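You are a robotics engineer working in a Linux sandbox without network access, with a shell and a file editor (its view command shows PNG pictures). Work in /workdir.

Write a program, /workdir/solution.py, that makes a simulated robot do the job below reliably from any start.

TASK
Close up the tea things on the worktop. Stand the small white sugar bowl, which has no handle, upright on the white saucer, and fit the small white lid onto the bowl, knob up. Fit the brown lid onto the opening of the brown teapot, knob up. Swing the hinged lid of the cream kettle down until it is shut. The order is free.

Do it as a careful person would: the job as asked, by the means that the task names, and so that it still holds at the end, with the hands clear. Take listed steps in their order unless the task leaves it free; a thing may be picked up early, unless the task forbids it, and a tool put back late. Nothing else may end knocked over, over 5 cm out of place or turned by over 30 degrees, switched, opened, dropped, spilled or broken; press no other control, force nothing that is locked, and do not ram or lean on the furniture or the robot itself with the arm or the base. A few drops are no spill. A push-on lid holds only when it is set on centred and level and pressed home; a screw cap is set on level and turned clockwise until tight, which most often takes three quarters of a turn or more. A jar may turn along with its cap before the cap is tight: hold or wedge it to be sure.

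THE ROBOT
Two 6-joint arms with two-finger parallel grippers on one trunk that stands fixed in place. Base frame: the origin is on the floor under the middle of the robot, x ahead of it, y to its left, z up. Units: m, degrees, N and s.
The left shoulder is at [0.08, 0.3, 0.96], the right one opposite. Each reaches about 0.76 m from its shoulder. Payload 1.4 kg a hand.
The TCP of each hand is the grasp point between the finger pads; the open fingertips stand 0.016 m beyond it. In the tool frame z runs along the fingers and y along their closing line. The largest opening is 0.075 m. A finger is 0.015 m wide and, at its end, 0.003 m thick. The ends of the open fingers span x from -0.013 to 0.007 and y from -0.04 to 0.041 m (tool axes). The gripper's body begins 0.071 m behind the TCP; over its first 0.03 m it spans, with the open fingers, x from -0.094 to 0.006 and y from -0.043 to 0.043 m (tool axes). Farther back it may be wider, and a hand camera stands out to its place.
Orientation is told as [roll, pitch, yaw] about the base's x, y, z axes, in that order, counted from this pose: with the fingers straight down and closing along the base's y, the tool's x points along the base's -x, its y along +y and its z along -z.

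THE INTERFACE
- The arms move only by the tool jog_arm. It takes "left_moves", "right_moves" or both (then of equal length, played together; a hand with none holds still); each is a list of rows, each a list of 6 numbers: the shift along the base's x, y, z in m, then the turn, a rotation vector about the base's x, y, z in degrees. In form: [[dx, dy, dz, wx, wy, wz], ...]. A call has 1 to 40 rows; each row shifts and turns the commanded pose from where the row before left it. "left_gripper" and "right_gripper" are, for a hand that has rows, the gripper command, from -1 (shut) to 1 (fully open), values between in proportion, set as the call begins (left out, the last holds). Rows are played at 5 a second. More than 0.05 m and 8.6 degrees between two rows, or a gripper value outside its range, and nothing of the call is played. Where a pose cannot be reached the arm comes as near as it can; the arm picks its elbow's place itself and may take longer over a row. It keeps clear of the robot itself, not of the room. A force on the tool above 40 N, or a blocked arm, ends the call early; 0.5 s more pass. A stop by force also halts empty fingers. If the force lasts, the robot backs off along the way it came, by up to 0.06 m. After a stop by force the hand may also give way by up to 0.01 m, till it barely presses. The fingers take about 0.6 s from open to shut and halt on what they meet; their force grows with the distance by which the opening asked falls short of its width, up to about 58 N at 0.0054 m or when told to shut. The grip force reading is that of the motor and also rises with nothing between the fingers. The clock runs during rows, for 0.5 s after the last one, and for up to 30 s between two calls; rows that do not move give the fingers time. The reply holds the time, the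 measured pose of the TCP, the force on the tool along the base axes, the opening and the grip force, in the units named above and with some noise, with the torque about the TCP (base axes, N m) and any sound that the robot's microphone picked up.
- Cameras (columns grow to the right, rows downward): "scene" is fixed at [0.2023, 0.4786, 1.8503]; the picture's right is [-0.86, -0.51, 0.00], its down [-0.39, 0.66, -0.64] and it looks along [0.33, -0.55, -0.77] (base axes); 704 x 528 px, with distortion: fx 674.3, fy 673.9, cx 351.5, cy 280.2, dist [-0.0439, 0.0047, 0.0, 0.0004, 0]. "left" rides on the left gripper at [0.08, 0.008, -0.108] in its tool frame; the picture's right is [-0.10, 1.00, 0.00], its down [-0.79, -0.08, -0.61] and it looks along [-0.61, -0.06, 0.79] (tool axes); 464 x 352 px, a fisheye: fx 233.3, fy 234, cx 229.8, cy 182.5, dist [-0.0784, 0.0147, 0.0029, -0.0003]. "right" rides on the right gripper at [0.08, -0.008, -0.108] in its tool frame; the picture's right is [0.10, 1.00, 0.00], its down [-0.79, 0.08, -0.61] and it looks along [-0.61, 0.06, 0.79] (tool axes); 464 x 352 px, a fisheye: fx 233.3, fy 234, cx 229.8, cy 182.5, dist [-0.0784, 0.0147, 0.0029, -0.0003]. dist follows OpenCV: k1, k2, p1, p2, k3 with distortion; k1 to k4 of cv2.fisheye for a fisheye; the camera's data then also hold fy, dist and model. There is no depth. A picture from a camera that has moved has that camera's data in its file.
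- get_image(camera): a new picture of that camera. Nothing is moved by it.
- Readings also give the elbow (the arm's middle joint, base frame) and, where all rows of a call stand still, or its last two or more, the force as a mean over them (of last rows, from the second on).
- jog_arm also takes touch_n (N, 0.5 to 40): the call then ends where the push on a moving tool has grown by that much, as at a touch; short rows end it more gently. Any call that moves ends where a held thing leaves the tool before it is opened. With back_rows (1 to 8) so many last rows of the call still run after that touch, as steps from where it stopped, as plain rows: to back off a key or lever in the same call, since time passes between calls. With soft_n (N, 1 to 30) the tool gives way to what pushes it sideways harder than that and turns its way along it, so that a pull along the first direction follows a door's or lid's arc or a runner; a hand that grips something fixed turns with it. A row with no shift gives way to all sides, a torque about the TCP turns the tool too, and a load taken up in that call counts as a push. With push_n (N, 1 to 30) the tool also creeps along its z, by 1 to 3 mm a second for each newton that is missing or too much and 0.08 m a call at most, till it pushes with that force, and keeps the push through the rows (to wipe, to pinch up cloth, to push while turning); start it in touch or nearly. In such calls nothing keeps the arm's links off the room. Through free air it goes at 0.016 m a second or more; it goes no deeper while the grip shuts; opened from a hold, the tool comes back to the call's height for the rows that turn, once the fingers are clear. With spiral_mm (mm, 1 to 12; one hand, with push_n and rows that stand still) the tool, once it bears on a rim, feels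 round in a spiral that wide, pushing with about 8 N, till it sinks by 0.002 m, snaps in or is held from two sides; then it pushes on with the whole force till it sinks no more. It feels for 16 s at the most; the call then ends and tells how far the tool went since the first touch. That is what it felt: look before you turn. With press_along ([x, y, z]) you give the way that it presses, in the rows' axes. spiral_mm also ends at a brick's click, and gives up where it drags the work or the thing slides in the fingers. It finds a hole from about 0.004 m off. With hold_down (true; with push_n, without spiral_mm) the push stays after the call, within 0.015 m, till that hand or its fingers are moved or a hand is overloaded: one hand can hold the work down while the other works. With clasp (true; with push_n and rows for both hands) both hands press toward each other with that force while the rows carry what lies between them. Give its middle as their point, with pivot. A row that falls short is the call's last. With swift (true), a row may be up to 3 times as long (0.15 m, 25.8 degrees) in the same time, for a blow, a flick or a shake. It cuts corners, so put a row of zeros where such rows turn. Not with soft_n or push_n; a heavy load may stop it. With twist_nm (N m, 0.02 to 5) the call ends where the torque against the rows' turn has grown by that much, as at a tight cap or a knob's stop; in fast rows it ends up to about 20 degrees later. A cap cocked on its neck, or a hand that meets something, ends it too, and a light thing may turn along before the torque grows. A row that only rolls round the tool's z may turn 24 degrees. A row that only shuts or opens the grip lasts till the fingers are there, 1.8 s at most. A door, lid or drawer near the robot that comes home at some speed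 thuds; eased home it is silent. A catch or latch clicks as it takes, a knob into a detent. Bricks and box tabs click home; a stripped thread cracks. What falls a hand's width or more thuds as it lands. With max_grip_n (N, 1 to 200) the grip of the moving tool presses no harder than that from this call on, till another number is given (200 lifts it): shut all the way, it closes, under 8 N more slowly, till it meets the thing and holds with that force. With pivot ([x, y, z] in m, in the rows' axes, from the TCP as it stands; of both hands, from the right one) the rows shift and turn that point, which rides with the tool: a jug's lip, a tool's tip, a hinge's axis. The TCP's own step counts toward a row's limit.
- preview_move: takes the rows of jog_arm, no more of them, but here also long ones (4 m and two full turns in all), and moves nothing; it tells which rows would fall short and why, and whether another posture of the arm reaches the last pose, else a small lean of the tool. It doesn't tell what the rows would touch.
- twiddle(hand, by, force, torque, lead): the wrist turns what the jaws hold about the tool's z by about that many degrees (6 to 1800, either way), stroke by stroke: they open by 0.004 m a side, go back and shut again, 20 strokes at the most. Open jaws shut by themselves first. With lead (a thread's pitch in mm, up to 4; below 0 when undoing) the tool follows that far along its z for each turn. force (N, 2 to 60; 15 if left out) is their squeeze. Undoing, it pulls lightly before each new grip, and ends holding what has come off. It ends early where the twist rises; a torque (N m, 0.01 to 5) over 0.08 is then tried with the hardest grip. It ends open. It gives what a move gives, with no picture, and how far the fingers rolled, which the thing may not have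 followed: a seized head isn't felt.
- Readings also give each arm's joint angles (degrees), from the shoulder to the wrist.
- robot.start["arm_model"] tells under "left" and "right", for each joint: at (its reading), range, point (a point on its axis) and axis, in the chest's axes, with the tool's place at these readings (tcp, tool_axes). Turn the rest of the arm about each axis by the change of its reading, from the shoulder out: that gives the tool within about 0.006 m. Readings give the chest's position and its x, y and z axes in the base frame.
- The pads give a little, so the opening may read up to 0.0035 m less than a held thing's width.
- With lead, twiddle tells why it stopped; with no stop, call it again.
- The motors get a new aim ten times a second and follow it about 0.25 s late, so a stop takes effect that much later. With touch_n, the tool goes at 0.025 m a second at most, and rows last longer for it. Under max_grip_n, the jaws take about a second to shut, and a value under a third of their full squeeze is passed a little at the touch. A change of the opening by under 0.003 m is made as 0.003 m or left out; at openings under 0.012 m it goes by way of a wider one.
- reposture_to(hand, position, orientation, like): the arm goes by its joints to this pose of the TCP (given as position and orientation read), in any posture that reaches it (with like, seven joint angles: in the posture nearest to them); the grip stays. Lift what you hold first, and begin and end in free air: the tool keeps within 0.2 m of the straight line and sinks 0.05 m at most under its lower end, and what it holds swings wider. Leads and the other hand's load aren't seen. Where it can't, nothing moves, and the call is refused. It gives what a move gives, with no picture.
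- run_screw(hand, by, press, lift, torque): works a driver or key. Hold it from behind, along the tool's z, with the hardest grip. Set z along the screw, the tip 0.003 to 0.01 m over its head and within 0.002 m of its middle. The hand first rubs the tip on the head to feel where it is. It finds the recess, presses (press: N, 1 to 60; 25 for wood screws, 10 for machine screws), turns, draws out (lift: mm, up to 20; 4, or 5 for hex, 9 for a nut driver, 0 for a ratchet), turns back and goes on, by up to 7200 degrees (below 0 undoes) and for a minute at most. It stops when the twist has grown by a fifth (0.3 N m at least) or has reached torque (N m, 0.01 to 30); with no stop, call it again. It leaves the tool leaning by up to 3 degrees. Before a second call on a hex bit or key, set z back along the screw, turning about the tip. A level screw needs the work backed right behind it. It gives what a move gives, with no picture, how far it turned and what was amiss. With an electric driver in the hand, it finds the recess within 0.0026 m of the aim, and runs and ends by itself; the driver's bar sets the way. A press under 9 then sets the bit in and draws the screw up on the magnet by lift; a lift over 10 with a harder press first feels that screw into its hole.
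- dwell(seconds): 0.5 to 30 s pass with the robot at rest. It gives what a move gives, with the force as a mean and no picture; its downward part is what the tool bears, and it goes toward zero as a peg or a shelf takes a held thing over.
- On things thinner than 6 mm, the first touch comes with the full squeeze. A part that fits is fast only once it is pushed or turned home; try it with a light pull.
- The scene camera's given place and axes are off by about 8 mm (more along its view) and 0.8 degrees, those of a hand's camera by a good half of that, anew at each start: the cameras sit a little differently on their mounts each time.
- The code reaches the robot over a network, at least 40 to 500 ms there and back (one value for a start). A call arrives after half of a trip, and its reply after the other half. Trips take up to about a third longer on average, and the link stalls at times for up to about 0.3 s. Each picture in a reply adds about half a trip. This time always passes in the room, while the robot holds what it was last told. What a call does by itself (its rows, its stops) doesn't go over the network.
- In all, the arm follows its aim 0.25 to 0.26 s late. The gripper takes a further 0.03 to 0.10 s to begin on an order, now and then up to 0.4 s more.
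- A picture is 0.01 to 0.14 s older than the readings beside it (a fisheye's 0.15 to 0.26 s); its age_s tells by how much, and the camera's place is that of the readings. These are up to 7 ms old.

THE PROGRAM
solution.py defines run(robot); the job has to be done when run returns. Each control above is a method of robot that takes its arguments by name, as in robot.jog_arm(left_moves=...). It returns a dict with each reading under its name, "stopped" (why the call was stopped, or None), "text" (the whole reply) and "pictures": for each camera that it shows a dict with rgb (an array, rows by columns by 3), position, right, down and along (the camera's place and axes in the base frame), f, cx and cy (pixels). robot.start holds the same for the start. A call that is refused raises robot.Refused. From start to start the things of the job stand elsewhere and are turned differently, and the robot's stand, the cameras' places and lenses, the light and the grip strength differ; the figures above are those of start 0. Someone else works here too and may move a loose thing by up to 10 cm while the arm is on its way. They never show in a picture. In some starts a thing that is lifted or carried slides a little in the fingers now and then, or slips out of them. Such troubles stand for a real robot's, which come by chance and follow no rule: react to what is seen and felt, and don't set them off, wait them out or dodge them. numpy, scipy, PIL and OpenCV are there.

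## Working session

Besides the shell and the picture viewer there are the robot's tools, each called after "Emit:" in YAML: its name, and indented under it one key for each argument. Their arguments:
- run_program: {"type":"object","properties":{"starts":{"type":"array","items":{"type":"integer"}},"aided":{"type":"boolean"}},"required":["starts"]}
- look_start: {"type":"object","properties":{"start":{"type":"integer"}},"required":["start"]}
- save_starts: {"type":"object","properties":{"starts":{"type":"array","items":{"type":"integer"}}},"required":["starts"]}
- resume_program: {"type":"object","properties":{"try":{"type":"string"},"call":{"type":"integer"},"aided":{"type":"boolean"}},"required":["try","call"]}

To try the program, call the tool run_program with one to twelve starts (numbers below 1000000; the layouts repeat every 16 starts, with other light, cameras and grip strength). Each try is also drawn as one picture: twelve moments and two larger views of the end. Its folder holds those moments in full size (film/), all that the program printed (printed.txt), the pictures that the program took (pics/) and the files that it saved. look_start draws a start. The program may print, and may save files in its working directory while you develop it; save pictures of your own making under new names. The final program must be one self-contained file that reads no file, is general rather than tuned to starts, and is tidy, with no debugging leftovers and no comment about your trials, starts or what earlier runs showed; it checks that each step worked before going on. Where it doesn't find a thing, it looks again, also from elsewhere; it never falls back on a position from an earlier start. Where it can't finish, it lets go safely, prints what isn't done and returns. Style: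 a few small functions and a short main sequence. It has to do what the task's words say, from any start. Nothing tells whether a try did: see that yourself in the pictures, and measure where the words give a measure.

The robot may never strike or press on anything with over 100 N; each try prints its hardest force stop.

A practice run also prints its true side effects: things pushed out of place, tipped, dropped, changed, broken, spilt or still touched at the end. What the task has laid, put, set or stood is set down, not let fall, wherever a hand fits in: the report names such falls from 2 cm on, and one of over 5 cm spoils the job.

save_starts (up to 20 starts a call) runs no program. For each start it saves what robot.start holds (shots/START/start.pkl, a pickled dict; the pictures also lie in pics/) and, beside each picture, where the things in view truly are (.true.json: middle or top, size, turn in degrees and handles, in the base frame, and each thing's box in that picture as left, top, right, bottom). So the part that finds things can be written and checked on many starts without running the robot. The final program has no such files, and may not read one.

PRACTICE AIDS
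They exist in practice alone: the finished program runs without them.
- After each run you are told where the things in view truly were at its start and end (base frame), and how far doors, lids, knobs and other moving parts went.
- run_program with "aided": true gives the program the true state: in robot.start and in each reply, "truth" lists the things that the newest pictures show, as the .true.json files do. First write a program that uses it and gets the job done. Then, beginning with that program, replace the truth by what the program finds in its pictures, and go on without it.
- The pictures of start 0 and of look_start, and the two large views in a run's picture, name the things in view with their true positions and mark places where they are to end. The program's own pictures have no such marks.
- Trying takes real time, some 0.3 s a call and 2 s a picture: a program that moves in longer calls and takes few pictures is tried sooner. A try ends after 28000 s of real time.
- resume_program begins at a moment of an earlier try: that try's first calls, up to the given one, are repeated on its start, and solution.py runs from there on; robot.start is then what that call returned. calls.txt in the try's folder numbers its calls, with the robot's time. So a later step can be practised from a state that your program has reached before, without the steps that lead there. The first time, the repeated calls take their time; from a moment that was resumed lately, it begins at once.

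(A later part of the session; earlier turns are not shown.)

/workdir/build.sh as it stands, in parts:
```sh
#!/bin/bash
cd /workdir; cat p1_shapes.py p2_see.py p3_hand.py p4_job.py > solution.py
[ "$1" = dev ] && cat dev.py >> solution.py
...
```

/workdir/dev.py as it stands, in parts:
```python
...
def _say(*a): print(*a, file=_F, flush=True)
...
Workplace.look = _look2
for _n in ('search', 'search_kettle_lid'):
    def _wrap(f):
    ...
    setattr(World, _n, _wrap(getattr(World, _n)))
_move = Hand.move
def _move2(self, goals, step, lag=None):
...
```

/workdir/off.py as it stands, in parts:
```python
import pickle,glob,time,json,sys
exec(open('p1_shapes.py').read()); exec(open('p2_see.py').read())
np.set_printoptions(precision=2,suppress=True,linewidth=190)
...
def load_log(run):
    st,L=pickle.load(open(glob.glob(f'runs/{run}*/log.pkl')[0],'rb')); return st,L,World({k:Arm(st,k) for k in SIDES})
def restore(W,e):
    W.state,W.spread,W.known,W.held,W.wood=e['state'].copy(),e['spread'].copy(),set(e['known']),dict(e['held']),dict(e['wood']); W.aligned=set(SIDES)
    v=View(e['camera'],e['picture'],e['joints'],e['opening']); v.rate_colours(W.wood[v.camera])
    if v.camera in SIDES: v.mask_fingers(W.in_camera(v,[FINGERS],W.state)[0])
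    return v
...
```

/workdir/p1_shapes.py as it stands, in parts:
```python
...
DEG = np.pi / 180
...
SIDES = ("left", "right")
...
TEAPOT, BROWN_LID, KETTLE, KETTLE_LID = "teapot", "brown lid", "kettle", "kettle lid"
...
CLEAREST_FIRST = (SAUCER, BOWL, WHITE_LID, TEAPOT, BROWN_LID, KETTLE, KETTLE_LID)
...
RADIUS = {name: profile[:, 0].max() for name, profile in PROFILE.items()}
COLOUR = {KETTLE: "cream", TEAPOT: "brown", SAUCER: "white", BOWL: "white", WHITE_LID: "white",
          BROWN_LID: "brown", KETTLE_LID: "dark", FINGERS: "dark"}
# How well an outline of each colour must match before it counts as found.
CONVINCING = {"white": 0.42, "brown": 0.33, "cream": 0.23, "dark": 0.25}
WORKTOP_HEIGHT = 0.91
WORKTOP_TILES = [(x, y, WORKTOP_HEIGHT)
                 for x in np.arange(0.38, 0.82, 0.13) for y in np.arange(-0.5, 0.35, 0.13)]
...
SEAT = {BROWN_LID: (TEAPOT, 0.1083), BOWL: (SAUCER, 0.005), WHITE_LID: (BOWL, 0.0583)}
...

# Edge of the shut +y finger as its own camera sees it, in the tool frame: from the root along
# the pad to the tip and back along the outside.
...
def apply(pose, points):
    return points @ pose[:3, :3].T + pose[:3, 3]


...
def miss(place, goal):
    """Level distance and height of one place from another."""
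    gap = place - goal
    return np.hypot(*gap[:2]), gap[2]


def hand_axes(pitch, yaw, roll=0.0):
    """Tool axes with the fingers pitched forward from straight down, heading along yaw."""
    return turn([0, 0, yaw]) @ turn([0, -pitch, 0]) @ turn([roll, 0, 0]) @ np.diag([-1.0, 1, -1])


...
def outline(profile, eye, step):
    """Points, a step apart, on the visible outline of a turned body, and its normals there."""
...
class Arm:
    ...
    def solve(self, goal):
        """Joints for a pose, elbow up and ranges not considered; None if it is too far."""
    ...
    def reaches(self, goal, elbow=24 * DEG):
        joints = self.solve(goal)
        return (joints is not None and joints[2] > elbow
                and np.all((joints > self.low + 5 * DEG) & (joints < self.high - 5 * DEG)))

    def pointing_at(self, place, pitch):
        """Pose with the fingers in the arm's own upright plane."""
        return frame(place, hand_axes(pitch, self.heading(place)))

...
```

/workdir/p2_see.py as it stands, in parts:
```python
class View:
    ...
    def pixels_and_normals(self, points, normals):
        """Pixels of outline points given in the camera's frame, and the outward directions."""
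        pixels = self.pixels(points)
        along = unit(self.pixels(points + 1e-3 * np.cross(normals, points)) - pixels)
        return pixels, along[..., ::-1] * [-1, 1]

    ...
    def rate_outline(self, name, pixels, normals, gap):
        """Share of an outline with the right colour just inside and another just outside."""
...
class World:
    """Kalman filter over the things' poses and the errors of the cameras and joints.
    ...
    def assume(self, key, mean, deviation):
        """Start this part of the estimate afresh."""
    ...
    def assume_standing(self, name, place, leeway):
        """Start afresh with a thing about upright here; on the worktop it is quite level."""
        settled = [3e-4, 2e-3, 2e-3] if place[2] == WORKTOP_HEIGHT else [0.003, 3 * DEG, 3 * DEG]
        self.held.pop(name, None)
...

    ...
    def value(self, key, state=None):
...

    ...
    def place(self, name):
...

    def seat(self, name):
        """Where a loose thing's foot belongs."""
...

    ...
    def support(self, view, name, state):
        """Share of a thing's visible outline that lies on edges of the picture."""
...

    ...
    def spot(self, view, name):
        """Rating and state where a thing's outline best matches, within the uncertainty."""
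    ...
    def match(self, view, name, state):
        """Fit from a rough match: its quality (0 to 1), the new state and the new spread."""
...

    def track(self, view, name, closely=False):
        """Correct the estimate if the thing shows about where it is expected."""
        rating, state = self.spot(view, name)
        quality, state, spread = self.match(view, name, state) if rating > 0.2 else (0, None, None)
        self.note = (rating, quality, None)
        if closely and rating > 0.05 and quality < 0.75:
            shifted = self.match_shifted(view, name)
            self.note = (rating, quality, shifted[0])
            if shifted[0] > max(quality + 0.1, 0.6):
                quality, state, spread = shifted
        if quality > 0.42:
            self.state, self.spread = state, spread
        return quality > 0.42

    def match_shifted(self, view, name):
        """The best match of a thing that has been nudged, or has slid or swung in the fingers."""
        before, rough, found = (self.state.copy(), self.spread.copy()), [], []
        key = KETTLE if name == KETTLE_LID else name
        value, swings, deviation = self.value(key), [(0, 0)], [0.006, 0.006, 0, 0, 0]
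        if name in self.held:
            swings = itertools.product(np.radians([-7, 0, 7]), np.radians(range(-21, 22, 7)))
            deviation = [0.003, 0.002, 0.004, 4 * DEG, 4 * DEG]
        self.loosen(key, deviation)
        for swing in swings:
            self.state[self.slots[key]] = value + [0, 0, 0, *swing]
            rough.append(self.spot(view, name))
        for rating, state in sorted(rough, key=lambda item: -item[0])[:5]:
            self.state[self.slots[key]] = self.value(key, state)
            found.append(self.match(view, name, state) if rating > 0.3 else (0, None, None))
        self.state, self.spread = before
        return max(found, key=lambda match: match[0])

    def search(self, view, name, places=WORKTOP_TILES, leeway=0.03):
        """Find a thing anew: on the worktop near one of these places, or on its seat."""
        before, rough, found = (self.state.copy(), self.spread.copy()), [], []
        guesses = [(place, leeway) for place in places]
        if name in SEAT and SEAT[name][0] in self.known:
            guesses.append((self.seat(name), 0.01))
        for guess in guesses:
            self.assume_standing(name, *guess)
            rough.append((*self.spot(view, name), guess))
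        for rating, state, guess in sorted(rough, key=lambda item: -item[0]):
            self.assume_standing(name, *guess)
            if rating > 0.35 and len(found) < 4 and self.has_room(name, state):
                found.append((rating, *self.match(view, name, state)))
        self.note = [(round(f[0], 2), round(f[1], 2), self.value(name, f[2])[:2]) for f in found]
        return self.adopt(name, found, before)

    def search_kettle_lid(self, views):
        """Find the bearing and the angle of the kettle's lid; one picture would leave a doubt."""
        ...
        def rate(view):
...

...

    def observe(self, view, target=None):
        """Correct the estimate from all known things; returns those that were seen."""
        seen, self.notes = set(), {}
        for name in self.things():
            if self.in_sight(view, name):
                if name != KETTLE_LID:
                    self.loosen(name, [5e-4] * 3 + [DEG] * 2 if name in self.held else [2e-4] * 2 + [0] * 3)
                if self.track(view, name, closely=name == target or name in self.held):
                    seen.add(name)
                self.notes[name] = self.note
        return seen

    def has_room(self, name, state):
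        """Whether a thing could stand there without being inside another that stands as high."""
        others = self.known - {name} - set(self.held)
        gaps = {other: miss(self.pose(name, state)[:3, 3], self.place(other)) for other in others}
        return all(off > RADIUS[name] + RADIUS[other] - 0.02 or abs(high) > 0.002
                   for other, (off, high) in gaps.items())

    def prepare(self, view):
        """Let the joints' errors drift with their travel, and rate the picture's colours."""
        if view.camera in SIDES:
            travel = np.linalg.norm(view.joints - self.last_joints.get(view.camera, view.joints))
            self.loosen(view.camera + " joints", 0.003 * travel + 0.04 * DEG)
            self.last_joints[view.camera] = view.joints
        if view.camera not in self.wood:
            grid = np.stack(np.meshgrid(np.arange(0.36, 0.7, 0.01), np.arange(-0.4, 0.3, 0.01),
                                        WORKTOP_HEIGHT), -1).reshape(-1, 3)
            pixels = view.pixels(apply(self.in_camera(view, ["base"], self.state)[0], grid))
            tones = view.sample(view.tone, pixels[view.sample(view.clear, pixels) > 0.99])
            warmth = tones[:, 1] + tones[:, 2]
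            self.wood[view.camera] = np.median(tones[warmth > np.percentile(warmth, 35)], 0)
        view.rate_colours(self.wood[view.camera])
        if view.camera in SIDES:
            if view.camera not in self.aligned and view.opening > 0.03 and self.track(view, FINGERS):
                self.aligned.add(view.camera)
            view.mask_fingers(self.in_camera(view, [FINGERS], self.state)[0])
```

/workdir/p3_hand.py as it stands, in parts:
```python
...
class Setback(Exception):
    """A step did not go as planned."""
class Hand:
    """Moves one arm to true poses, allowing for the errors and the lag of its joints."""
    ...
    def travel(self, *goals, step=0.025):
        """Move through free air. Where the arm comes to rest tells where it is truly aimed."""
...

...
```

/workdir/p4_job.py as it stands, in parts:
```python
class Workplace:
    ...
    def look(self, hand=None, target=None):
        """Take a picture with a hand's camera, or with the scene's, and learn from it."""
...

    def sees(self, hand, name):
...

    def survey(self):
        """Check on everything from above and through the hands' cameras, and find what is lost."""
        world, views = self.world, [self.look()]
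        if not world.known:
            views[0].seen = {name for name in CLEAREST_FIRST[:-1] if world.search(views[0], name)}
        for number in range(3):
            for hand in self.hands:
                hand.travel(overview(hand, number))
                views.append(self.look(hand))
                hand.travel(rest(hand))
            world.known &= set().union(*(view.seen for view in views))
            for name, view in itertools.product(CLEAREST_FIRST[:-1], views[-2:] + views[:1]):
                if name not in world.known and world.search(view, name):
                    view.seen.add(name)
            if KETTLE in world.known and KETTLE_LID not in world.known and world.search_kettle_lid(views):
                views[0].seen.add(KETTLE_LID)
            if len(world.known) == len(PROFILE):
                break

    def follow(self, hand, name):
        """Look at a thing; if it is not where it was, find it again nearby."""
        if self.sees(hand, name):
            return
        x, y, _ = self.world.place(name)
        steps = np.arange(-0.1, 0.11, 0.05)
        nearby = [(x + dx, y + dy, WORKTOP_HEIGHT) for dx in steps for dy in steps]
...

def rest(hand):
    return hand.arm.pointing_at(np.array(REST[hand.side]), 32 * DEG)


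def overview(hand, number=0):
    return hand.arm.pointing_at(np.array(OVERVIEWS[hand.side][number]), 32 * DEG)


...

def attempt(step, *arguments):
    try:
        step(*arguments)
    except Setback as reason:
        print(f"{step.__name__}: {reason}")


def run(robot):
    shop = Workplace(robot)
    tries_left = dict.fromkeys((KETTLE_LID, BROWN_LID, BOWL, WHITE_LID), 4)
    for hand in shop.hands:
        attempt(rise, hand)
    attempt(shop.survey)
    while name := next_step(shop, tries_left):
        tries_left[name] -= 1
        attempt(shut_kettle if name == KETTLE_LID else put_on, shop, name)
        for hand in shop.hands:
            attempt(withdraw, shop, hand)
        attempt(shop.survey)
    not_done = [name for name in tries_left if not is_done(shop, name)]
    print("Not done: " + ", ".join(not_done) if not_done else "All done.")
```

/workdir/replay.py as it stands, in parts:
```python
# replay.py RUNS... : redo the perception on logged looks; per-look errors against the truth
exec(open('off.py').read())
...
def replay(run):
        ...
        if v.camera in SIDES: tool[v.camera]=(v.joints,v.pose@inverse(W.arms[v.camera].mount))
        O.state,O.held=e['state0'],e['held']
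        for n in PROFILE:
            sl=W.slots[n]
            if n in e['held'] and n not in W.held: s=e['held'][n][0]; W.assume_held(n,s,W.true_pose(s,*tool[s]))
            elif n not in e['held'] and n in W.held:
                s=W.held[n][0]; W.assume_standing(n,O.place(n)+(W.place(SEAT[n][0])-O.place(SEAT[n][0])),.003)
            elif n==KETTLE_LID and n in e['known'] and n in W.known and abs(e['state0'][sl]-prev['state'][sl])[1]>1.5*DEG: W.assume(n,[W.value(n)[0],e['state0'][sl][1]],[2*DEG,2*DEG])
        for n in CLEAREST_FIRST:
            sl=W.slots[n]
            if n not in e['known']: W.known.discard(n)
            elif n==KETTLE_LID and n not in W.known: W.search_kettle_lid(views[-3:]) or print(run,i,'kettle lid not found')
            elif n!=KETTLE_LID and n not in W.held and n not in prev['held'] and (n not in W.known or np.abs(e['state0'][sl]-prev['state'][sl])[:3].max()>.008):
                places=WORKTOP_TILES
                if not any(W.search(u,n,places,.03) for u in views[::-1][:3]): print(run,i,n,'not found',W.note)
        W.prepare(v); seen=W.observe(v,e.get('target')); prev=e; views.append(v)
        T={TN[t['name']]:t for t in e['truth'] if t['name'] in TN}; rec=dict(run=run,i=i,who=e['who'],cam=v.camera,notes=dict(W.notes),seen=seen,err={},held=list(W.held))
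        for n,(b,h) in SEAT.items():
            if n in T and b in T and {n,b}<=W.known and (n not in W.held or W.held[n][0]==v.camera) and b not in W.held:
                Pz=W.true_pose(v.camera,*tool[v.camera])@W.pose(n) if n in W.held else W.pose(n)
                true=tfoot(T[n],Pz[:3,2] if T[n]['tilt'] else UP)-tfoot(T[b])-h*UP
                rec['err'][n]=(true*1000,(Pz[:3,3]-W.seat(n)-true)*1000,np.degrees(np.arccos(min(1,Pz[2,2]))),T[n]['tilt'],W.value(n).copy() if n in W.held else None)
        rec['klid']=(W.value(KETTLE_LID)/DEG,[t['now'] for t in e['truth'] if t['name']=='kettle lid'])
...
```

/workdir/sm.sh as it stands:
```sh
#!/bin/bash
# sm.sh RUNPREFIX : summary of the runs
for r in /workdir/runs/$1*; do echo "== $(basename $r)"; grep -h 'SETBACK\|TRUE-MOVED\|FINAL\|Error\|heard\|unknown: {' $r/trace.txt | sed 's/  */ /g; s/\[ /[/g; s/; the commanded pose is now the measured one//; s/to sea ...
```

```bash
cd /workdir; python - <<'EOF'
s=open('p2_see.py').read()
a=s.index('    def search(self, view, name, places=WORKTOP_TILES'); b=s.index('    def observe(')
s=s[:a]+'''    def rate(self, view, name):
        """How well the colours along a thing's outline suit the estimate."""
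        points, normals, pose = self.outline(view, name, self.state, coarse=True)
        pixels, normals = view.pixels_and_normals(apply(pose, points), normals @ pose[:3, :3].T)
        return view.rate_outline(name, pixels, normals, 2.5) if len(points) else 0.0

    def standing_guesses(self, view, name, places):
        """The best few fits in one picture of a thing on the worktop or on its seat."""
        guesses, rough = [(place, 0.03) for place in places], []
        if name in SEAT and SEAT[name][0] in self.known:
            guesses.append((self.seat(name), 0.006))
        for guess in guesses:
            self.assume_standing(name, *guess)
            rating, state = self.spot(view, name)
            if rating > 0.35 and self.has_room(name, state):
                rough.append((rating, state, guess))
        fits = []
        for _, state, guess in sorted(rough, key=lambda item: -item[0])[:4]:
            self.assume_standing(name, *guess)
            fits.append((view, *self.match(view, name, state)[1:]))
        return fits

    def kettle_lid_guesses(self, views):
        """The few bearings and angles of the kettle's lid that suit the pictures best."""
        rough = []
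        for guess in itertools.product(np.radians(range(0, 360, 10)), np.radians([2, 20, 40, 60, 70, 80, 90])):
            self.assume(KETTLE_LID, guess, 5 * DEG)
            rough.append((sum(sorted(self.rate(view, KETTLE_LID) for view in views)[-2:]), self.state.copy()))
        return [(None, state, self.spread.copy()) for _, state in sorted(rough, key=lambda item: -item[0])[:4]]

    def search(self, views, name, witnesses=1, places=WORKTOP_TILES):
        """Find a thing anew. The guess that the pictures bear out best wins, if enough of them do."""
        self.known.discard(name)
        best, self.note = (0, self.state.copy(), self.spread.copy()), []
        if name == KETTLE_LID:
            guesses = self.kettle_lid_guesses(views) if KETTLE in self.known else []
        else:
            guesses = [guess for view in views[-3:] for guess in self.standing_guesses(view, name, places)]
        for source, self.state, self.spread in guesses:
            for view in views:
                if view is not source:
                    self.track(view, name)
            scores = sorted((self.rate(view, name) * self.support(view, name, self.state) for view in views), reverse=True)
            self.note.append((np.round(scores[:3], 2), self.value(name)[:3]))
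            enough = CONVINCING[COLOUR[name]]
            if scores[0] > enough and scores[witnesses - 1] > enough / 2 and sum(scores[:3]) > best[0]:
                best = sum(scores[:3]), self.state, self.spread
                self.known.add(name)
        _, self.state, self.spread = best
        return name in self.known

'''+s[b:]
s=s.replace("closely=name == target or name in self.held)","closely=name == target or name in self.held or self.stands_low(name))")
s=s.replace('''    def has_room(''','''    def stands_low(self, name):
        return self.place(name)[2] < WORKTOP_HEIGHT + 0.01

    def has_room(''')
open('p2_see.py','w').write(s)
s=open('p1_shapes.py').read()
s=s.replace('CONVINCING = {"white": 0.42, "brown": 0.33, "cream": 0.23, "dark": 0.25}','CONVINCING = {"white": 0.45, "brown": 0.3, "cream": 0.23, "dark": 0.28}')
open('p1_shapes.py','w').write(s)
s=open('p4_job.py').read()
a=s.index("        if not world.known:"); b=s.index("def rest(hand)")
s=s[:a]+'''        if not world.known:
            for name in CLEAREST_FIRST[:-1]:
                world.search(views, name)
        for number, witnesses in enumerate((2, 2, 1)):
            for hand in self.hands:
                hand.travel(overview(hand, number))
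                views.insert(-1, self.look(hand))
                hand.travel(rest(hand))
            if number == 0:
                world.known &= set().union(*(view.seen for view in views))
            if all([name in world.known or world.search(views, name, witnesses) for name in CLEAREST_FIRST]):
                break

    def follow(self, hand, name):
        """Look at a thing; if it is not where it was, find it again nearby."""
        if not self.sees(hand, name):
            nearby = [tile for tile in WORKTOP_TILES if miss(tile, self.world.place(name))[0] < 0.2]
            if not self.world.search([self.look(hand), self.look()], name, places=nearby):
                raise Setback(f"lost sight of the {name}")


'''+s[b:]
open('p4_job.py','w').write(s)
s=open('dev.py').read()
a=s.index("for _n in ('search', 'search_kettle_lid')"); b=s.index("_move = Hand.move")
s=s[:a]+'''_search = World.search
def _search2(self, views, name, *a, **k):
    r = _search(self, views, name, *a, **k)
    _say('   SEARCH', len(views), name, r, [((a * 100).round().astype(int).tolist(), (c * (1000 if name != KETTLE_LID else 1 / DEG)).round().astype(int).tolist()) for a, c in sorted(self.note, key=lambda n: -n[0].sum())[:4]]); return r
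World.search = _search2
'''+s[b:]
open('dev.py','w').write(s)
s=open('replay.py').read()
s=s.replace("W.search_kettle_lid(views[-3:]) or","W.search(views[-5:],n,2) or").replace("if not any(W.search(u,n,places,.03) for u in views[::-1][:3])","if not W.search(views[-3:],n)")
s=s.replace("        for n in CLEAREST_FIRST:\n            sl=W.slots[n]\n","        for n in CLEAREST_FIRST:\n            sl=W.slots[n]\n            if n==KETTLE_LID and 'kettle' in e['who'] and n not in W.known and not W.search(views[-5:],n,2): print(run,i,'klid',W.note); W.assume(n,e['state0'][sl],3*DEG); W.known.add(n)\n")
open('replay.py','w').write(s)
EOF
cat > t27.py <<'EOF'
# multi-view searches from scratch on logged surveys
exec(open('off.py').read())
from multiprocessing import Pool
import os
def go(run):
    st,L,W=load_log(run); out=[]
    idx=[i for i,e in enumerate(L[:-2]) if 'survey' in e['who'] and e['camera']=='scene']
    for i in idx[:3]+idx[-1:]:
        e=L[i+2]; views=[restore(W,L[k]) for k in (i+1,i+2,i)]; e=L[min(i+3,len(L)-1)]
        for name in CLEAREST_FIRST:
            if name not in e['known']: continue
            restore(W,e); right=W.value(name)[:3].copy(); t=time.time(); ok=W.search(views,name,2); t=time.time()-t
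            err=np.abs(W.value(name)[:3]-right)*(1000 if name!=KETTLE_LID else 1/DEG)
            out.append((name,ok,err.max(),t,run[2]+run[9:],i,[(a.tolist(),((c-right)*(1000 if name!=KETTLE_LID else 1/DEG)).round().tolist()) for a,c in sorted(W.note,key=lambda n:-n[0].sum())[:2]]))
    return out
runs=[os.path.basename(r) for p in sys.argv[1:] for r in sorted(glob.glob(f'runs/{p}*'))]
with Pool(2) as p: R=sum(p.map(go,runs),[])
for name in CLEAREST_FIRST:
    A=[r for r in R if r[0]==name]; print(name,'found',sum(r[1] and r[2]<6 for r in A),'of',len(A),'time %.1f'%np.mean([r[3] for r in A]))
    for r in [r for r in A if not r[1] or r[2]>=6][:6]: print('    ',r[1],*r[4:])
EOF
OMP_NUM_THREADS=1 python t27.py 021 022_start[23678]
```

```text
multiprocessing.pool.RemoteTraceback: 
"""
Traceback (most recent call last):
  File "/workdir/t27.py", line 12, in go
    restore(W,e); right=W.value(name)[:3].copy(); t=time.time(); ok=W.search(views,name,2); t=time.time()-t
                                                                    ~~~~~~~~^^^^^^^^^^^^^^
  File "<string>", line 362, in search
AttributeError: 'tuple' object has no attribute 'append'
"""

The above exception was the direct cause of the following exception:

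Traceback (most recent call last):
  File "/workdir/t27.py", line 17, in <module>
    with Pool(2) as p: R=sum(p.map(go,runs),[])
                             ~~~~~^^^^^^^^^
AttributeError: 'tuple' object has no attribute 'append'
```

```bash
cd /workdir; python - <<'EOF'
s=open('p2_see.py').read()
s=s.replace("        best, self.note = (0, self.state.copy(), self.spread.copy()), []\n","        best = 0, self.state.copy(), self.spread.copy()\n        self.tried = []  # DEV\n")
s=s.replace("self.note.append((np.round(scores[:3], 2), self.value(name)[:3]))","self.tried.append((np.round(scores[:3], 2), self.value(name)[:3]))  # DEV")
s=s.replace("self.note = (rating, quality, None)","self.note = (rating, quality, None)  # DEV").replace("self.note = (rating, quality, shifted[0])","self.note = (rating, quality, shifted[0])  # DEV")
s=s.replace("        seen, self.notes = set(), {}\n","        seen = set()\n        self.notes = {}  # DEV\n").replace("self.notes[name] = self.note","self.notes[name] = self.note  # DEV")
open('p2_see.py','w').write(s)
EOF
sed -i 's/sorted(self.note,/sorted(self.tried,/' dev.py; sed -i 's/W\.note\b/W.tried/g' t27.py replay.py
cat > build.sh <<'EOF'
#!/bin/bash
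cd /workdir
if [ "$1" = dev ]; then cat p1_shapes.py p2_see.py p3_hand.py p4_job.py dev.py > solution.py
else cat p1_shapes.py p2_see.py p3_hand.py p4_job.py | grep -v '# DEV$' > solution.py; fi
python -m py_compile solution.py
EOF
grep -n "note\|tried" p2_see.py | grep -v DEV; OMP_NUM_THREADS=1 python t27.py 021 022_start[23678]
```

```text
saucer found 32 of 32 time 1.7
sugar bowl found 32 of 32 time 2.4
white lid found 31 of 31 time 2.0
teapot found 32 of 32 time 2.3
brown lid found 23 of 32 time 1.8
     True 11 32 [([0.4, 0.23, 0.08], [196.0, 514.0, -107.0]), ([0.39, 0.24, 0.08], [196.0, 515.0, -107.0])]
     True 11 77 [([0.5, 0.18, 0.11], [188.0, 515.0, -107.0]), ([0.45, 0.15, 0.11], [189.0, 513.0, -107.0])]
     False 15 39 [([0.56, 0.04, 0.0], [170.0, 455.0, -106.0]), ([0.56, 0.04, 0.0], [170.0, 455.0, -106.0])]
     False 15 88 [([0.51, 0.04, 0.0], [171.0, 455.0, -107.0]), ([0.51, 0.04, 0.0], [171.0, 455.0, -107.0])]
     True 22 104 [([0.47, 0.27, 0.0], [164.0, 447.0, -108.0]), ([0.48, 0.25, 0.0], [163.0, 447.0, -108.0])]
     True 26 32 [([0.37, 0.22, 0.11], [170.0, 472.0, -106.0]), ([0.39, 0.23, 0.0], [-3.0, -0.0, 2.0])]
kettle found 31 of 32 time 3.8
     True 28 0 [([0.38, 0.3, 0.28], [-1.0, 8.0, -0.0]), ([0.37, 0.3, 0.29], [-1.0, 6.0, -0.0])]
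kettle lid found 20 of 30 time 1.3
     False 11 0 [([0.29, 0.08, 0.0], [-20.0, -78.0]), ([0.15, 0.09, 0.0], [-0.0, -83.0])]
     True 11 32 [([0.54, 0.44, 0.0], [3.0, 0.0]), ([0.53, 0.45, 0.0], [9.0, 0.0])]
     False 22 10 [([0.45, 0.0, 0.0], [3.0, 1.0]), ([0.44, 0.0, 0.0], [27.0, 1.0])]
     False 22 37 [([0.43, 0.0, 0.0], [29.0, 1.0]), ([0.42, 0.0, 0.0], [40.0, 2.0])]
     False 23 0 [([0.33, 0.12, 0.0], [15.0, -86.0]), ([0.34, 0.11, 0.0], [3.0, -79.0])]
     True 26 8 [([0.58, 0.44, 0.0], [8.0, 0.0]), ([0.64, 0.37, 0.0], [-7.0, 1.0])]
```

```bash
cd /workdir; python - <<'EOF'
s=open('p2_see.py').read()
s=s.replace('''        for guess in itertools.product(np.radians(range(0, 360, 10)), np.radians([2, 20, 40, 60, 70, 80, 90])):
            self.assume(KETTLE_LID, guess, 5 * DEG)
            rough.append((sum(sorted(self.rate(view, KETTLE_LID) for view in views)[-2:]), self.state.copy()))
        return [(None, state, self.spread.copy()) for _, state in sorted(rough, key=lambda item: -item[0])[:4]]
''','''        for angle in np.radians([2, 25, 50, 70, 80, 90]):
            rough = []
            for bearing in np.radians(range(0, 360, 10)):
                self.assume(KETTLE_LID, [bearing, angle], 5 * DEG)
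                rough.append((sum(self.rate(view, KETTLE_LID) for view in views), self.state.copy()))
            guesses += [(None, state, self.spread.copy()) for state in best_of(rough, 2)]
        return guesses
''').replace('''        """The few bearings and angles of the kettle's lid that suit the pictures best."""
        rough = []''','''        """For several angles of the kettle's lid, the bearings that suit the pictures best."""
        guesses = []''')
s=s.replace('''                rough.append((rating, state, guess))
        fits = []
        for _, state, guess in sorted(rough, key=lambda item: -item[0])[:4]:''','''                rough.append((rating, (state, guess)))
        fits = []
        for state, guess in best_of(rough, 4):''')
s=s.replace('''            rough.append(self.spot(view, name))
        for rating, state in sorted(rough, key=lambda item: -item[0])[:5]:
            self.state[self.slots[key]] = self.value(key, state)
            found.append(self.match(view, name, state) if rating > 0.3 else (0, None, None))
''','''            rough.append(self.spot(view, name))
        for state in best_of([item for item in rough if item[0] > 0.3], 5):
            self.state[self.slots[key]] = self.value(key, state)
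            found.append(self.match(view, name, state))
''').replace("before, rough, found = (self.state.copy(), self.spread.copy()), [], []\n        key =","before, rough, found = (self.state.copy(), self.spread.copy()), [], [(0, None, None)]\n        key =")
a=s.index('    def has_room('); b=s.index('    def prepare(')
s=s[:a]+'''    def is_possible(self, name, state):
        """Whether a thing would be within the robot's area and not inside another as high."""
        place = self.pose(name, state)[:3, 3]
        gaps = {other: miss(place, self.place(other)) for other in self.known - set(self.held)}
        return (min(miss(place, arm.points[0])[0] for arm in self.arms.values()) < (0.68 if name in SEAT else 0.85)
                and all(off > RADIUS[name] + RADIUS[other] - 0.02 or abs(high) > 0.002
                        for other, (off, high) in gaps.items()))

'''+s[b:]
s=s.replace("self.has_room(","self.is_possible(")
open('p2_see.py','w').write(s)
s=open('p1_shapes.py').read()
s=s.replace('''def hand_axes(''','''def best_of(rated, count):
    """The best few of (rating, item) pairs, without their ratings."""
    return [item for _, item in sorted(rated, key=lambda pair: -pair[0])[:count]]


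def hand_axes(''',1)
a=s.index('REST = '); b=s.index('# Edge of the shut')
s=s[:a]+'''# Places of the hands, as (x, y, z, pitch in degrees): out of the way, and to look from.
REST = {"left": (0.24, 0.50, 1.08, 32), "right": (0.30, -0.31, 1.10, 32)}
OVERVIEWS = {"left": [(0.33, 0.20, 1.10, 32), (0.40, 0.16, 1.17, 58), (0.36, 0.30, 1.16, 32)],
             "right": [(0.33, -0.24, 1.10, 32), (0.40, -0.18, 1.17, 58), (0.30, -0.12, 1.16, 32)]}

'''+s[b:]
open('p1_shapes.py','w').write(s)
s=open('p4_job.py').read()
s=s.replace('''    return hand.arm.pointing_at(np.array(REST[hand.side]), 32 * DEG)''','''    *place, pitch = REST[hand.side]
    return hand.arm.pointing_at(place, pitch * DEG)''')
s=s.replace('''    return hand.arm.pointing_at(np.array(OVERVIEWS[hand.side][number]), 32 * DEG)''','''    *place, pitch = OVERVIEWS[hand.side][number]
    return hand.arm.pointing_at(place, pitch * DEG)''')
s=s.replace('''def attempt(step, *arguments):
    try:
        step(*arguments)
    except Setback as reason:
        print(f"{step.__name__}: {reason}")
''','''def attempt(step, *arguments):
    """Run a step; tells whether it went as planned."""
    try:
        step(*arguments)
    except Setback as reason:
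        print(f"Setback in {step.__name__}: {reason}")
        return False
    return True
''').replace('''        attempt(shut_kettle if name == KETTLE_LID else put_on, shop, name)
''','''        if not attempt(shut_kettle if name == KETTLE_LID else put_on, shop, name):
            shop.world.known.discard(name)
''')
open('p4_job.py','w').write(s)
EOF
./build.sh dev; OMP_NUM_THREADS=1 python t27.py 021 022_start[23678] | grep -A7 "lid found"; python - <<'EOF'
exec(open('/workdir/off.py').read())
st,L,W=load_log('021_start0')
for s in SIDES:
    for *p,pt in OVERVIEWS[s]+[REST[s]]: a=W.arms[s]; P=a.pointing_at(p,pt*DEG); print(s,a.reaches(P),np.degrees(a.solve(P)).round())
EOF
```

```text
white lid found 31 of 31 time 2.0
teapot found 32 of 32 time 2.3
brown lid found 30 of 32 time 1.6
     False 15 39 [([0.35, 0.05, 0.0], [-2.0, -1.0, 3.0]), ([0.03, 0.0, 0.0], [111.0, -52.0, -106.0])]
     False 15 88 [([0.34, 0.0, 0.0], [-2.0, -0.0, 2.0]), ([0.04, 0.0, 0.0], [111.0, -50.0, -107.0])]
kettle found 31 of 32 time 3.7
     True 28 0 [([0.38, 0.3, 0.28], [-1.0, 8.0, -0.0]), ([0.37, 0.3, 0.29], [-1.0, 6.0, -0.0])]
kettle lid found 17 of 30 time 1.6
     True 10 30 [([0.54, 0.4, 0.07], [9.0, -0.0]), ([0.48, 0.37, 0.08], [23.0, -1.0])]
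     False 11 0 [([0.31, 0.07, 0.0], [-44.0, -3.0]), ([0.3, 0.07, 0.0], [-1.0, 0.0])]
     True 11 11 [([0.52, 0.4, 0.0], [-16.0, 0.0]), ([0.52, 0.35, 0.0], [-28.0, 0.0])]
     False 22 10 [([0.44, 0.0, 0.0], [27.0, 1.0]), ([0.4, 0.0, 0.0], [38.0, 1.0])]
     False 22 37 [([0.42, 0.0, 0.0], [40.0, 2.0]), ([0.42, 0.0, 0.0], [48.0, 3.0])]
     False 23 0 [([0.33, 0.08, 0.0], [-6.0, -79.0]), ([0.3, 0.09, 0.0], [-37.0, -15.0])]
left True [ 20. -11.  89.  70.  90.  -0.]
left True [ 22. -12.  88.  46.  90.  -0.]
left False [-0. -1. 64. 85. 90. -0.]
left True [-48. -16.  98.  66.  90.  -0.]
right True [ 13. -13.  91.  70.  90.   0.]
right True [ 19. -14.  90.  46.  90.   0.]
right False [37. -1. 64. 85. 90.  0.]
right True [ -2. -20.  96.  73.  90.   0.]
```

```bash
cd /workdir; sed -i 's/(0.36, 0.30, 1.16, 32)/(0.36, 0.30, 1.16, 38)/; s/(0.30, -0.12, 1.16, 32)/(0.30, -0.12, 1.16, 38)/' p1_shapes.py; ./build.sh dev
```

```text
(no output)
```

Emit:
run_program:
  starts: [4,8,9,10,11]
  aided: true

```text
start 4: the program ran to its end; ended at 396 s after 202 calls; force stops 0; side effects: none; picture: runs/023_start4/film.png
truly, at the start (base frame, m): sugar bowl middle [0.56, 0.038, 0.942], turned -84.0 degrees; saucer middle [0.394, -0.146, 0.919], turned -150.0 degrees; sugar bowl lid middle [0.365, 0.173, 0.928], turned 99.0 degrees; teapot lid middle [0.449, -0.37, 0.93], turned -126.0 degrees; teapot middle [0.686, -0.235, 0.969], turned 75.0 degrees; kettle lid middle [0.699, 0.103, 1.166], turned to 81.8 degrees (shut 0.0, open 82.0); sponge middle [0.478, 0.19, 0.926]; top pantry counter drawer middle [0.575, -0.119, 0.778], slid to 0.0 (shut 0.0, open 0.475); mug middle [0.85, -0.182, 0.957], turned 90.0 degrees; kettle middle [0.7, 0.081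, 1.008], turned 90.0 degrees; second pantry counter drawer middle [0.575, -0.119, 0.634], slid to 0.0 (shut 0.0, open 0.475)
truly, at the end (base frame, m): sugar bowl middle [0.393, -0.147, 0.947], turned -99.0 degrees; saucer middle [0.394, -0.146, 0.919], turned -150.0 degrees; sugar bowl lid middle [0.394, -0.146, 0.991], turned 73.0 degrees; teapot lid middle [0.685, -0.23, 1.039], turned -111.0 degrees; teapot middle [0.686, -0.235, 0.969], turned 75.0 degrees; kettle lid middle [0.699, 0.053, 1.109], turned to -0.0 degrees (shut 0.0, open 82.0); sponge middle [0.478, 0.19, 0.926]
truly, parts that move: kettle lid turns from 0 (shut) to 82 (open) degrees: 81.8 at the start, 0 to 81.8 on the way, -0 at the end; top pantry counter drawer slides from 0 (shut) to 475 (open) mm: 0 at the start, 0 to 0 on the way, 0 at the end; second pantry counter drawer slides from 0 (shut) to 475 (open) mm: 0 at the start, 0 to 0 on the way, 0 at the end; kettle switch turns from 0 (shut) to 14 (open) degrees: 0 at the start, 0 to 0 on the way, 0 at the end
All done.
pics 84 cpu 38

start 8: the program ran to its end; ended at 415 s after 193 calls; force stops 0; side effects: none; picture: runs/023_start8/film.png
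truly, at the start (base frame, m): sugar bowl middle [0.55, 0.08, 0.942], turned 90.0 degrees; saucer middle [0.401, -0.1, 0.919], turned -2.0 degrees; sugar bowl lid middle [0.449, 0.04, 0.928], turned 180.0 degrees; teapot lid middle [0.399, -0.254, 0.93], turned -43.0 degrees; teapot middle [0.645, -0.182, 0.969], turned -154.0 degrees; kettle lid middle [0.699, 0.103, 1.166], turned to 81.8 degrees (shut 0.0, open 82.0); sponge middle [0.478, 0.19, 0.926]; top pantry counter drawer middle [0.575, -0.119, 0.778], slid to 0.0 (shut 0.0, open 0.475); mug middle [0.85, -0.182, 0.957], turned 90.0 degrees; kettle middle [0.7, 0.081, 1.008], turned 90.0 degrees; second pantry counter drawer middle [0.575, -0.119, 0.634], slid to 0.0 (shut 0.0, open 0.475)
truly, at the end (base frame, m): sugar bowl middle [0.402, -0.101, 0.947], turned 73.0 degrees; saucer middle [0.401, -0.1, 0.919], turned -2.0 degrees; sugar bowl lid middle [0.402, -0.101, 0.991], turned 170.0 degrees; teapot lid middle [0.645, -0.183, 1.039], turned -39.0 degrees; teapot middle [0.645, -0.183, 0.969], turned -154.0 degrees; kettle lid middle [0.699, 0.053, 1.109], turned to -0.0 degrees (shut 0.0, open 82.0); sponge middle [0.478, 0.19, 0.926]
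truly, parts that move: kettle lid turns from 0 (shut) to 82 (open) degrees: 81.8 at the start, 0 to 81.8 on the way, -0 at the end; top pantry counter drawer slides from 0 (shut) to 475 (open) mm: 0 at the start, 0 to 0 on the way, 0 at the end; second pantry counter drawer slides from 0 (shut) to 475 (open) mm: 0 at the start, 0 to 0 on the way, 0 at the end; kettle switch turns from 0 (shut) to 14 (open) degrees: 0 at the start, 0 to 0 on the way, 0 at the end
All done.
pics 79 cpu 40

start 9: the program ran to its end; ended at 603 s after 339 calls; force stops 0; side effects: none; picture: runs/023_start9/film.png
truly, at the start (base frame, m): sugar bowl middle [0.557, 0.001, 0.942], turned -88.0 degrees; saucer middle [0.402, -0.112, 0.919], turned -11.0 degrees; sugar bowl lid middle [0.43, 0.02, 0.928], turned 90.0 degrees; teapot lid middle [0.413, -0.332, 0.93], turned 119.0 degrees; teapot middle [0.633, -0.236, 0.969], turned 109.0 degrees; kettle lid middle [0.699, 0.053, 1.166], turned to 81.8 degrees (shut 0.0, open 82.0); top pantry counter drawer middle [0.575, -0.169, 0.778], slid to 0.0 (shut 0.0, open 0.475); mug middle [0.85, -0.232, 0.957], turned 90.0 degrees; kettle middle [0.7, 0.031, 1.008], turned 90.0 degrees; sponge middle [0.478, 0.14, 0.926]; second pantry counter drawer middle [0.575, -0.169, 0.634], slid to 0.0 (shut 0.0, open 0.475)
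truly, at the end (base frame, m): sugar bowl middle [0.402, -0.113, 0.947], turned -95.0 degrees; saucer middle [0.402, -0.112, 0.919], turned -11.0 degrees; sugar bowl lid middle [0.403, -0.113, 0.991], turned 83.0 degrees; teapot lid middle [0.634, -0.232, 1.039], turned 139.0 degrees; teapot middle [0.633, -0.236, 0.969], turned 109.0 degrees; kettle lid middle [0.698, 0.003, 1.109], turned to -0.0 degrees (shut 0.0, open 82.0); sponge middle [0.478, 0.14, 0.926]
truly, parts that move: kettle lid turns from 0 (shut) to 82 (open) degrees: 81.8 at the start, -0 to 81.8 on the way, -0 at the end; top pantry counter drawer slides from 0 (shut) to 475 (open) mm: 0 at the start, 0 to 0 on the way, 0 at the end; second pantry counter drawer slides from 0 (shut) to 475 (open) mm: 0 at the start, 0 to 0 on the way, 0 at the end; kettle switch turns from 0 (shut) to 14 (open) degrees: 0 at the start, 0 to 0 on the way, 0 at the end
Setback in put_on: the brown lid would not sit
Setback in put_on: lost sight of the teapot
Setback in put_on: stopped in row 14 (right hand): the held thing left the tool; the commanded pose is now the measured one
All done.
pics 147 cpu 82

start 10: the program ran to its end; ended at 425 s after 230 calls; force stops 0; side effects: none; picture: runs/023_start10/film.png
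truly, at the start (base frame, m): sugar bowl middle [0.548, 0.057, 0.942], turned -14.0 degrees; saucer middle [0.401, -0.062, 0.919], turned -95.0 degrees; sugar bowl lid middle [0.43, 0.07, 0.928], turned 90.0 degrees; teapot lid middle [0.368, -0.227, 0.93], turned -96.0 degrees; teapot middle [0.665, -0.217, 0.969], turned -54.0 degrees; kettle lid middle [0.699, 0.103, 1.166], turned to 81.8 degrees (shut 0.0, open 82.0); sponge middle [0.478, 0.19, 0.926]; top pantry counter drawer middle [0.575, -0.119, 0.778], slid to 0.0 (shut 0.0, open 0.475); mug middle [0.85, -0.182, 0.957], turned 90.0 degrees; kettle middle [0.7, 0.081, 1.008], turned 90.0 degrees; second pantry counter drawer middle [0.575, -0.119, 0.634], slid to 0.0 (shut 0.0, open 0.475)
truly, at the end (base frame, m): sugar bowl middle [0.401, -0.061, 0.947], turned -21.0 degrees; saucer middle [0.401, -0.062, 0.919], turned -95.0 degrees; sugar bowl lid middle [0.4, -0.062, 0.991], turned 75.0 degrees; teapot lid middle [0.668, -0.22, 1.039], turned -97.0 degrees; teapot middle [0.665, -0.217, 0.969], turned -54.0 degrees; kettle lid middle [0.699, 0.054, 1.109], turned to -0.0 degrees (shut 0.0, open 82.0); sponge middle [0.478, 0.19, 0.926]
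truly, parts that move: kettle lid turns from 0 (shut) to 82 (open) degrees: 81.8 at the start, 0 to 81.8 on the way, -0 at the end; top pantry counter drawer slides from 0 (shut) to 475 (open) mm: 0 at the start, 0 to 0 on the way, 0 at the end; second pantry counter drawer slides from 0 (shut) to 475 (open) mm: 0 at the start, 0 to 0 on the way, 0 at the end; kettle switch turns from 0 (shut) to 14 (open) degrees: 0 at the start, 0 to 0 on the way, 0 at the end
Setback in put_on: stopped in row 8 (right hand): the held thing left the tool; the commanded pose is now the measured one
Setback in put_on: stopped in row 5 (right hand): the held thing left the tool; the commanded pose is now the measured one
All done.
pics 91 cpu 46

start 11: the program ran to its end; ended at 444 s after 192 calls; force stops 0; side effects: none; picture: runs/023_start11/film.png
truly, at the start (base frame, m): sugar bowl middle [0.6, 0.08, 0.942], turned 90.0 degrees; saucer middle [0.47, -0.06, 0.919], turned 90.0 degrees; sugar bowl lid middle [0.415, 0.177, 0.928], turned -21.0 degrees; teapot lid middle [0.42, -0.259, 0.93], turned -157.0 degrees; teapot middle [0.644, -0.254, 0.969], turned -174.0 degrees; kettle lid middle [0.749, 0.103, 1.166], turned to 81.8 degrees (shut 0.0, open 82.0); sponge middle [0.528, 0.19, 0.926]; top pantry counter drawer middle [0.625, -0.119, 0.778], slid to 0.0 (shut 0.0, open 0.475); second pantry counter drawer middle [0.625, -0.119, 0.634], slid to 0.0 (shut 0.0, open 0.475)
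truly, at the end (base frame, m): sugar bowl middle [0.471, -0.061, 0.947], turned 82.0 degrees; saucer middle [0.47, -0.06, 0.919], turned 90.0 degrees; sugar bowl lid middle [0.472, -0.062, 0.991], turned -44.0 degrees; teapot lid middle [0.642, -0.254, 1.039], turned -160.0 degrees; teapot middle [0.644, -0.254, 0.969], turned -174.0 degrees; kettle lid middle [0.747, 0.054, 1.109], turned to -0.0 degrees (shut 0.0, open 82.0)
truly, parts that move: kettle lid turns from 0 (shut) to 82 (open) degrees: 81.8 at the start, 0 to 81.8 on the way, -0 at the end; top pantry counter drawer slides from 0 (shut) to 475 (open) mm: 0 at the start, 0 to 0 on the way, 0 at the end; second pantry counter drawer slides from 0 (shut) to 475 (open) mm: 0 at the start, 0 to 0 on the way, 0 at the end; kettle switch turns from 0 (shut) to 14 (open) degrees: 0 at the start, 0 to 0 on the way, 0 at the end
All done.
pics 77 cpu 35
```

```bash
cd /workdir; ./sm.sh 023 | grep -v FINAL
```

```text
== 023_start10
#35 t93 l press_down<latch_kettle_lid p [692 44 1132] o [7 -77 -29] w22.8 heard: click
!! SETBACK stopped in row 8 (right hand): the held thing left the tool travel<carry
 TRUE-MOVED brown lid [0.368, -0.227, 0.93] -> [0.362, -0.221, 0.93] tilt 0
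!! SETBACK stopped in row 5 (right hand): the held thing left the tool travel<carry
== 023_start11
#37 t118 l press_down<latch_kettle_lid p [738 48 1137] o [-145 -85 122] w22.4 heard: click
== 023_start4
#39 t108 l press_down<latch_kettle_lid p [690 38 1134] o [-13 -78 -8] w22.7 heard: click
 TRUE-MOVED white lid [0.365, 0.173, 0.928] -> [0.376, 0.145, 0.928] tilt 0
== 023_start8
#40 t118 l press_down<latch_kettle_lid p [683 43 1153] o [-18 -81 -6] w22.6 heard: click
 TRUE-MOVED white lid [0.449, 0.04, 0.928] -> [0.373, 0.046, 0.928] tilt 0
== 023_start9
#44 t117 l press_down<latch_kettle_lid p [687 -8 1146] o [60 -87 -88] w22.6 stopped in row 16 (left hand): the arm was blocked heard: click stopped in
!! SETBACK the brown lid would not sit set_down
 TRUE-MOVED brown lid [0.628, -0.235, 1.067] -> [0.411, -0.335, 0.93] tilt 0
!! SETBACK lost sight of the teapot follow<set_down
 TRUE-MOVED brown lid [0.628, -0.232, 1.052] -> [0.408, -0.334, 0.93] tilt 0
#182 t354 r travel<carry p [407 -334 1090] o [0 -49 -6] w0.0 stopped in row 14 (right hand): the held thing left the tool heard: thud stopped in row 1
!! SETBACK stopped in row 14 (right hand): the held thing left the tool travel<carry
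 TRUE-MOVED brown lid [0.408, -0.335, 0.93] -> [0.408, -0.356, 0.93] tilt 0
 TRUE-MOVED white lid [0.43, 0.02, 0.928] -> [0.491, -0.008, 0.928] tilt 0
```

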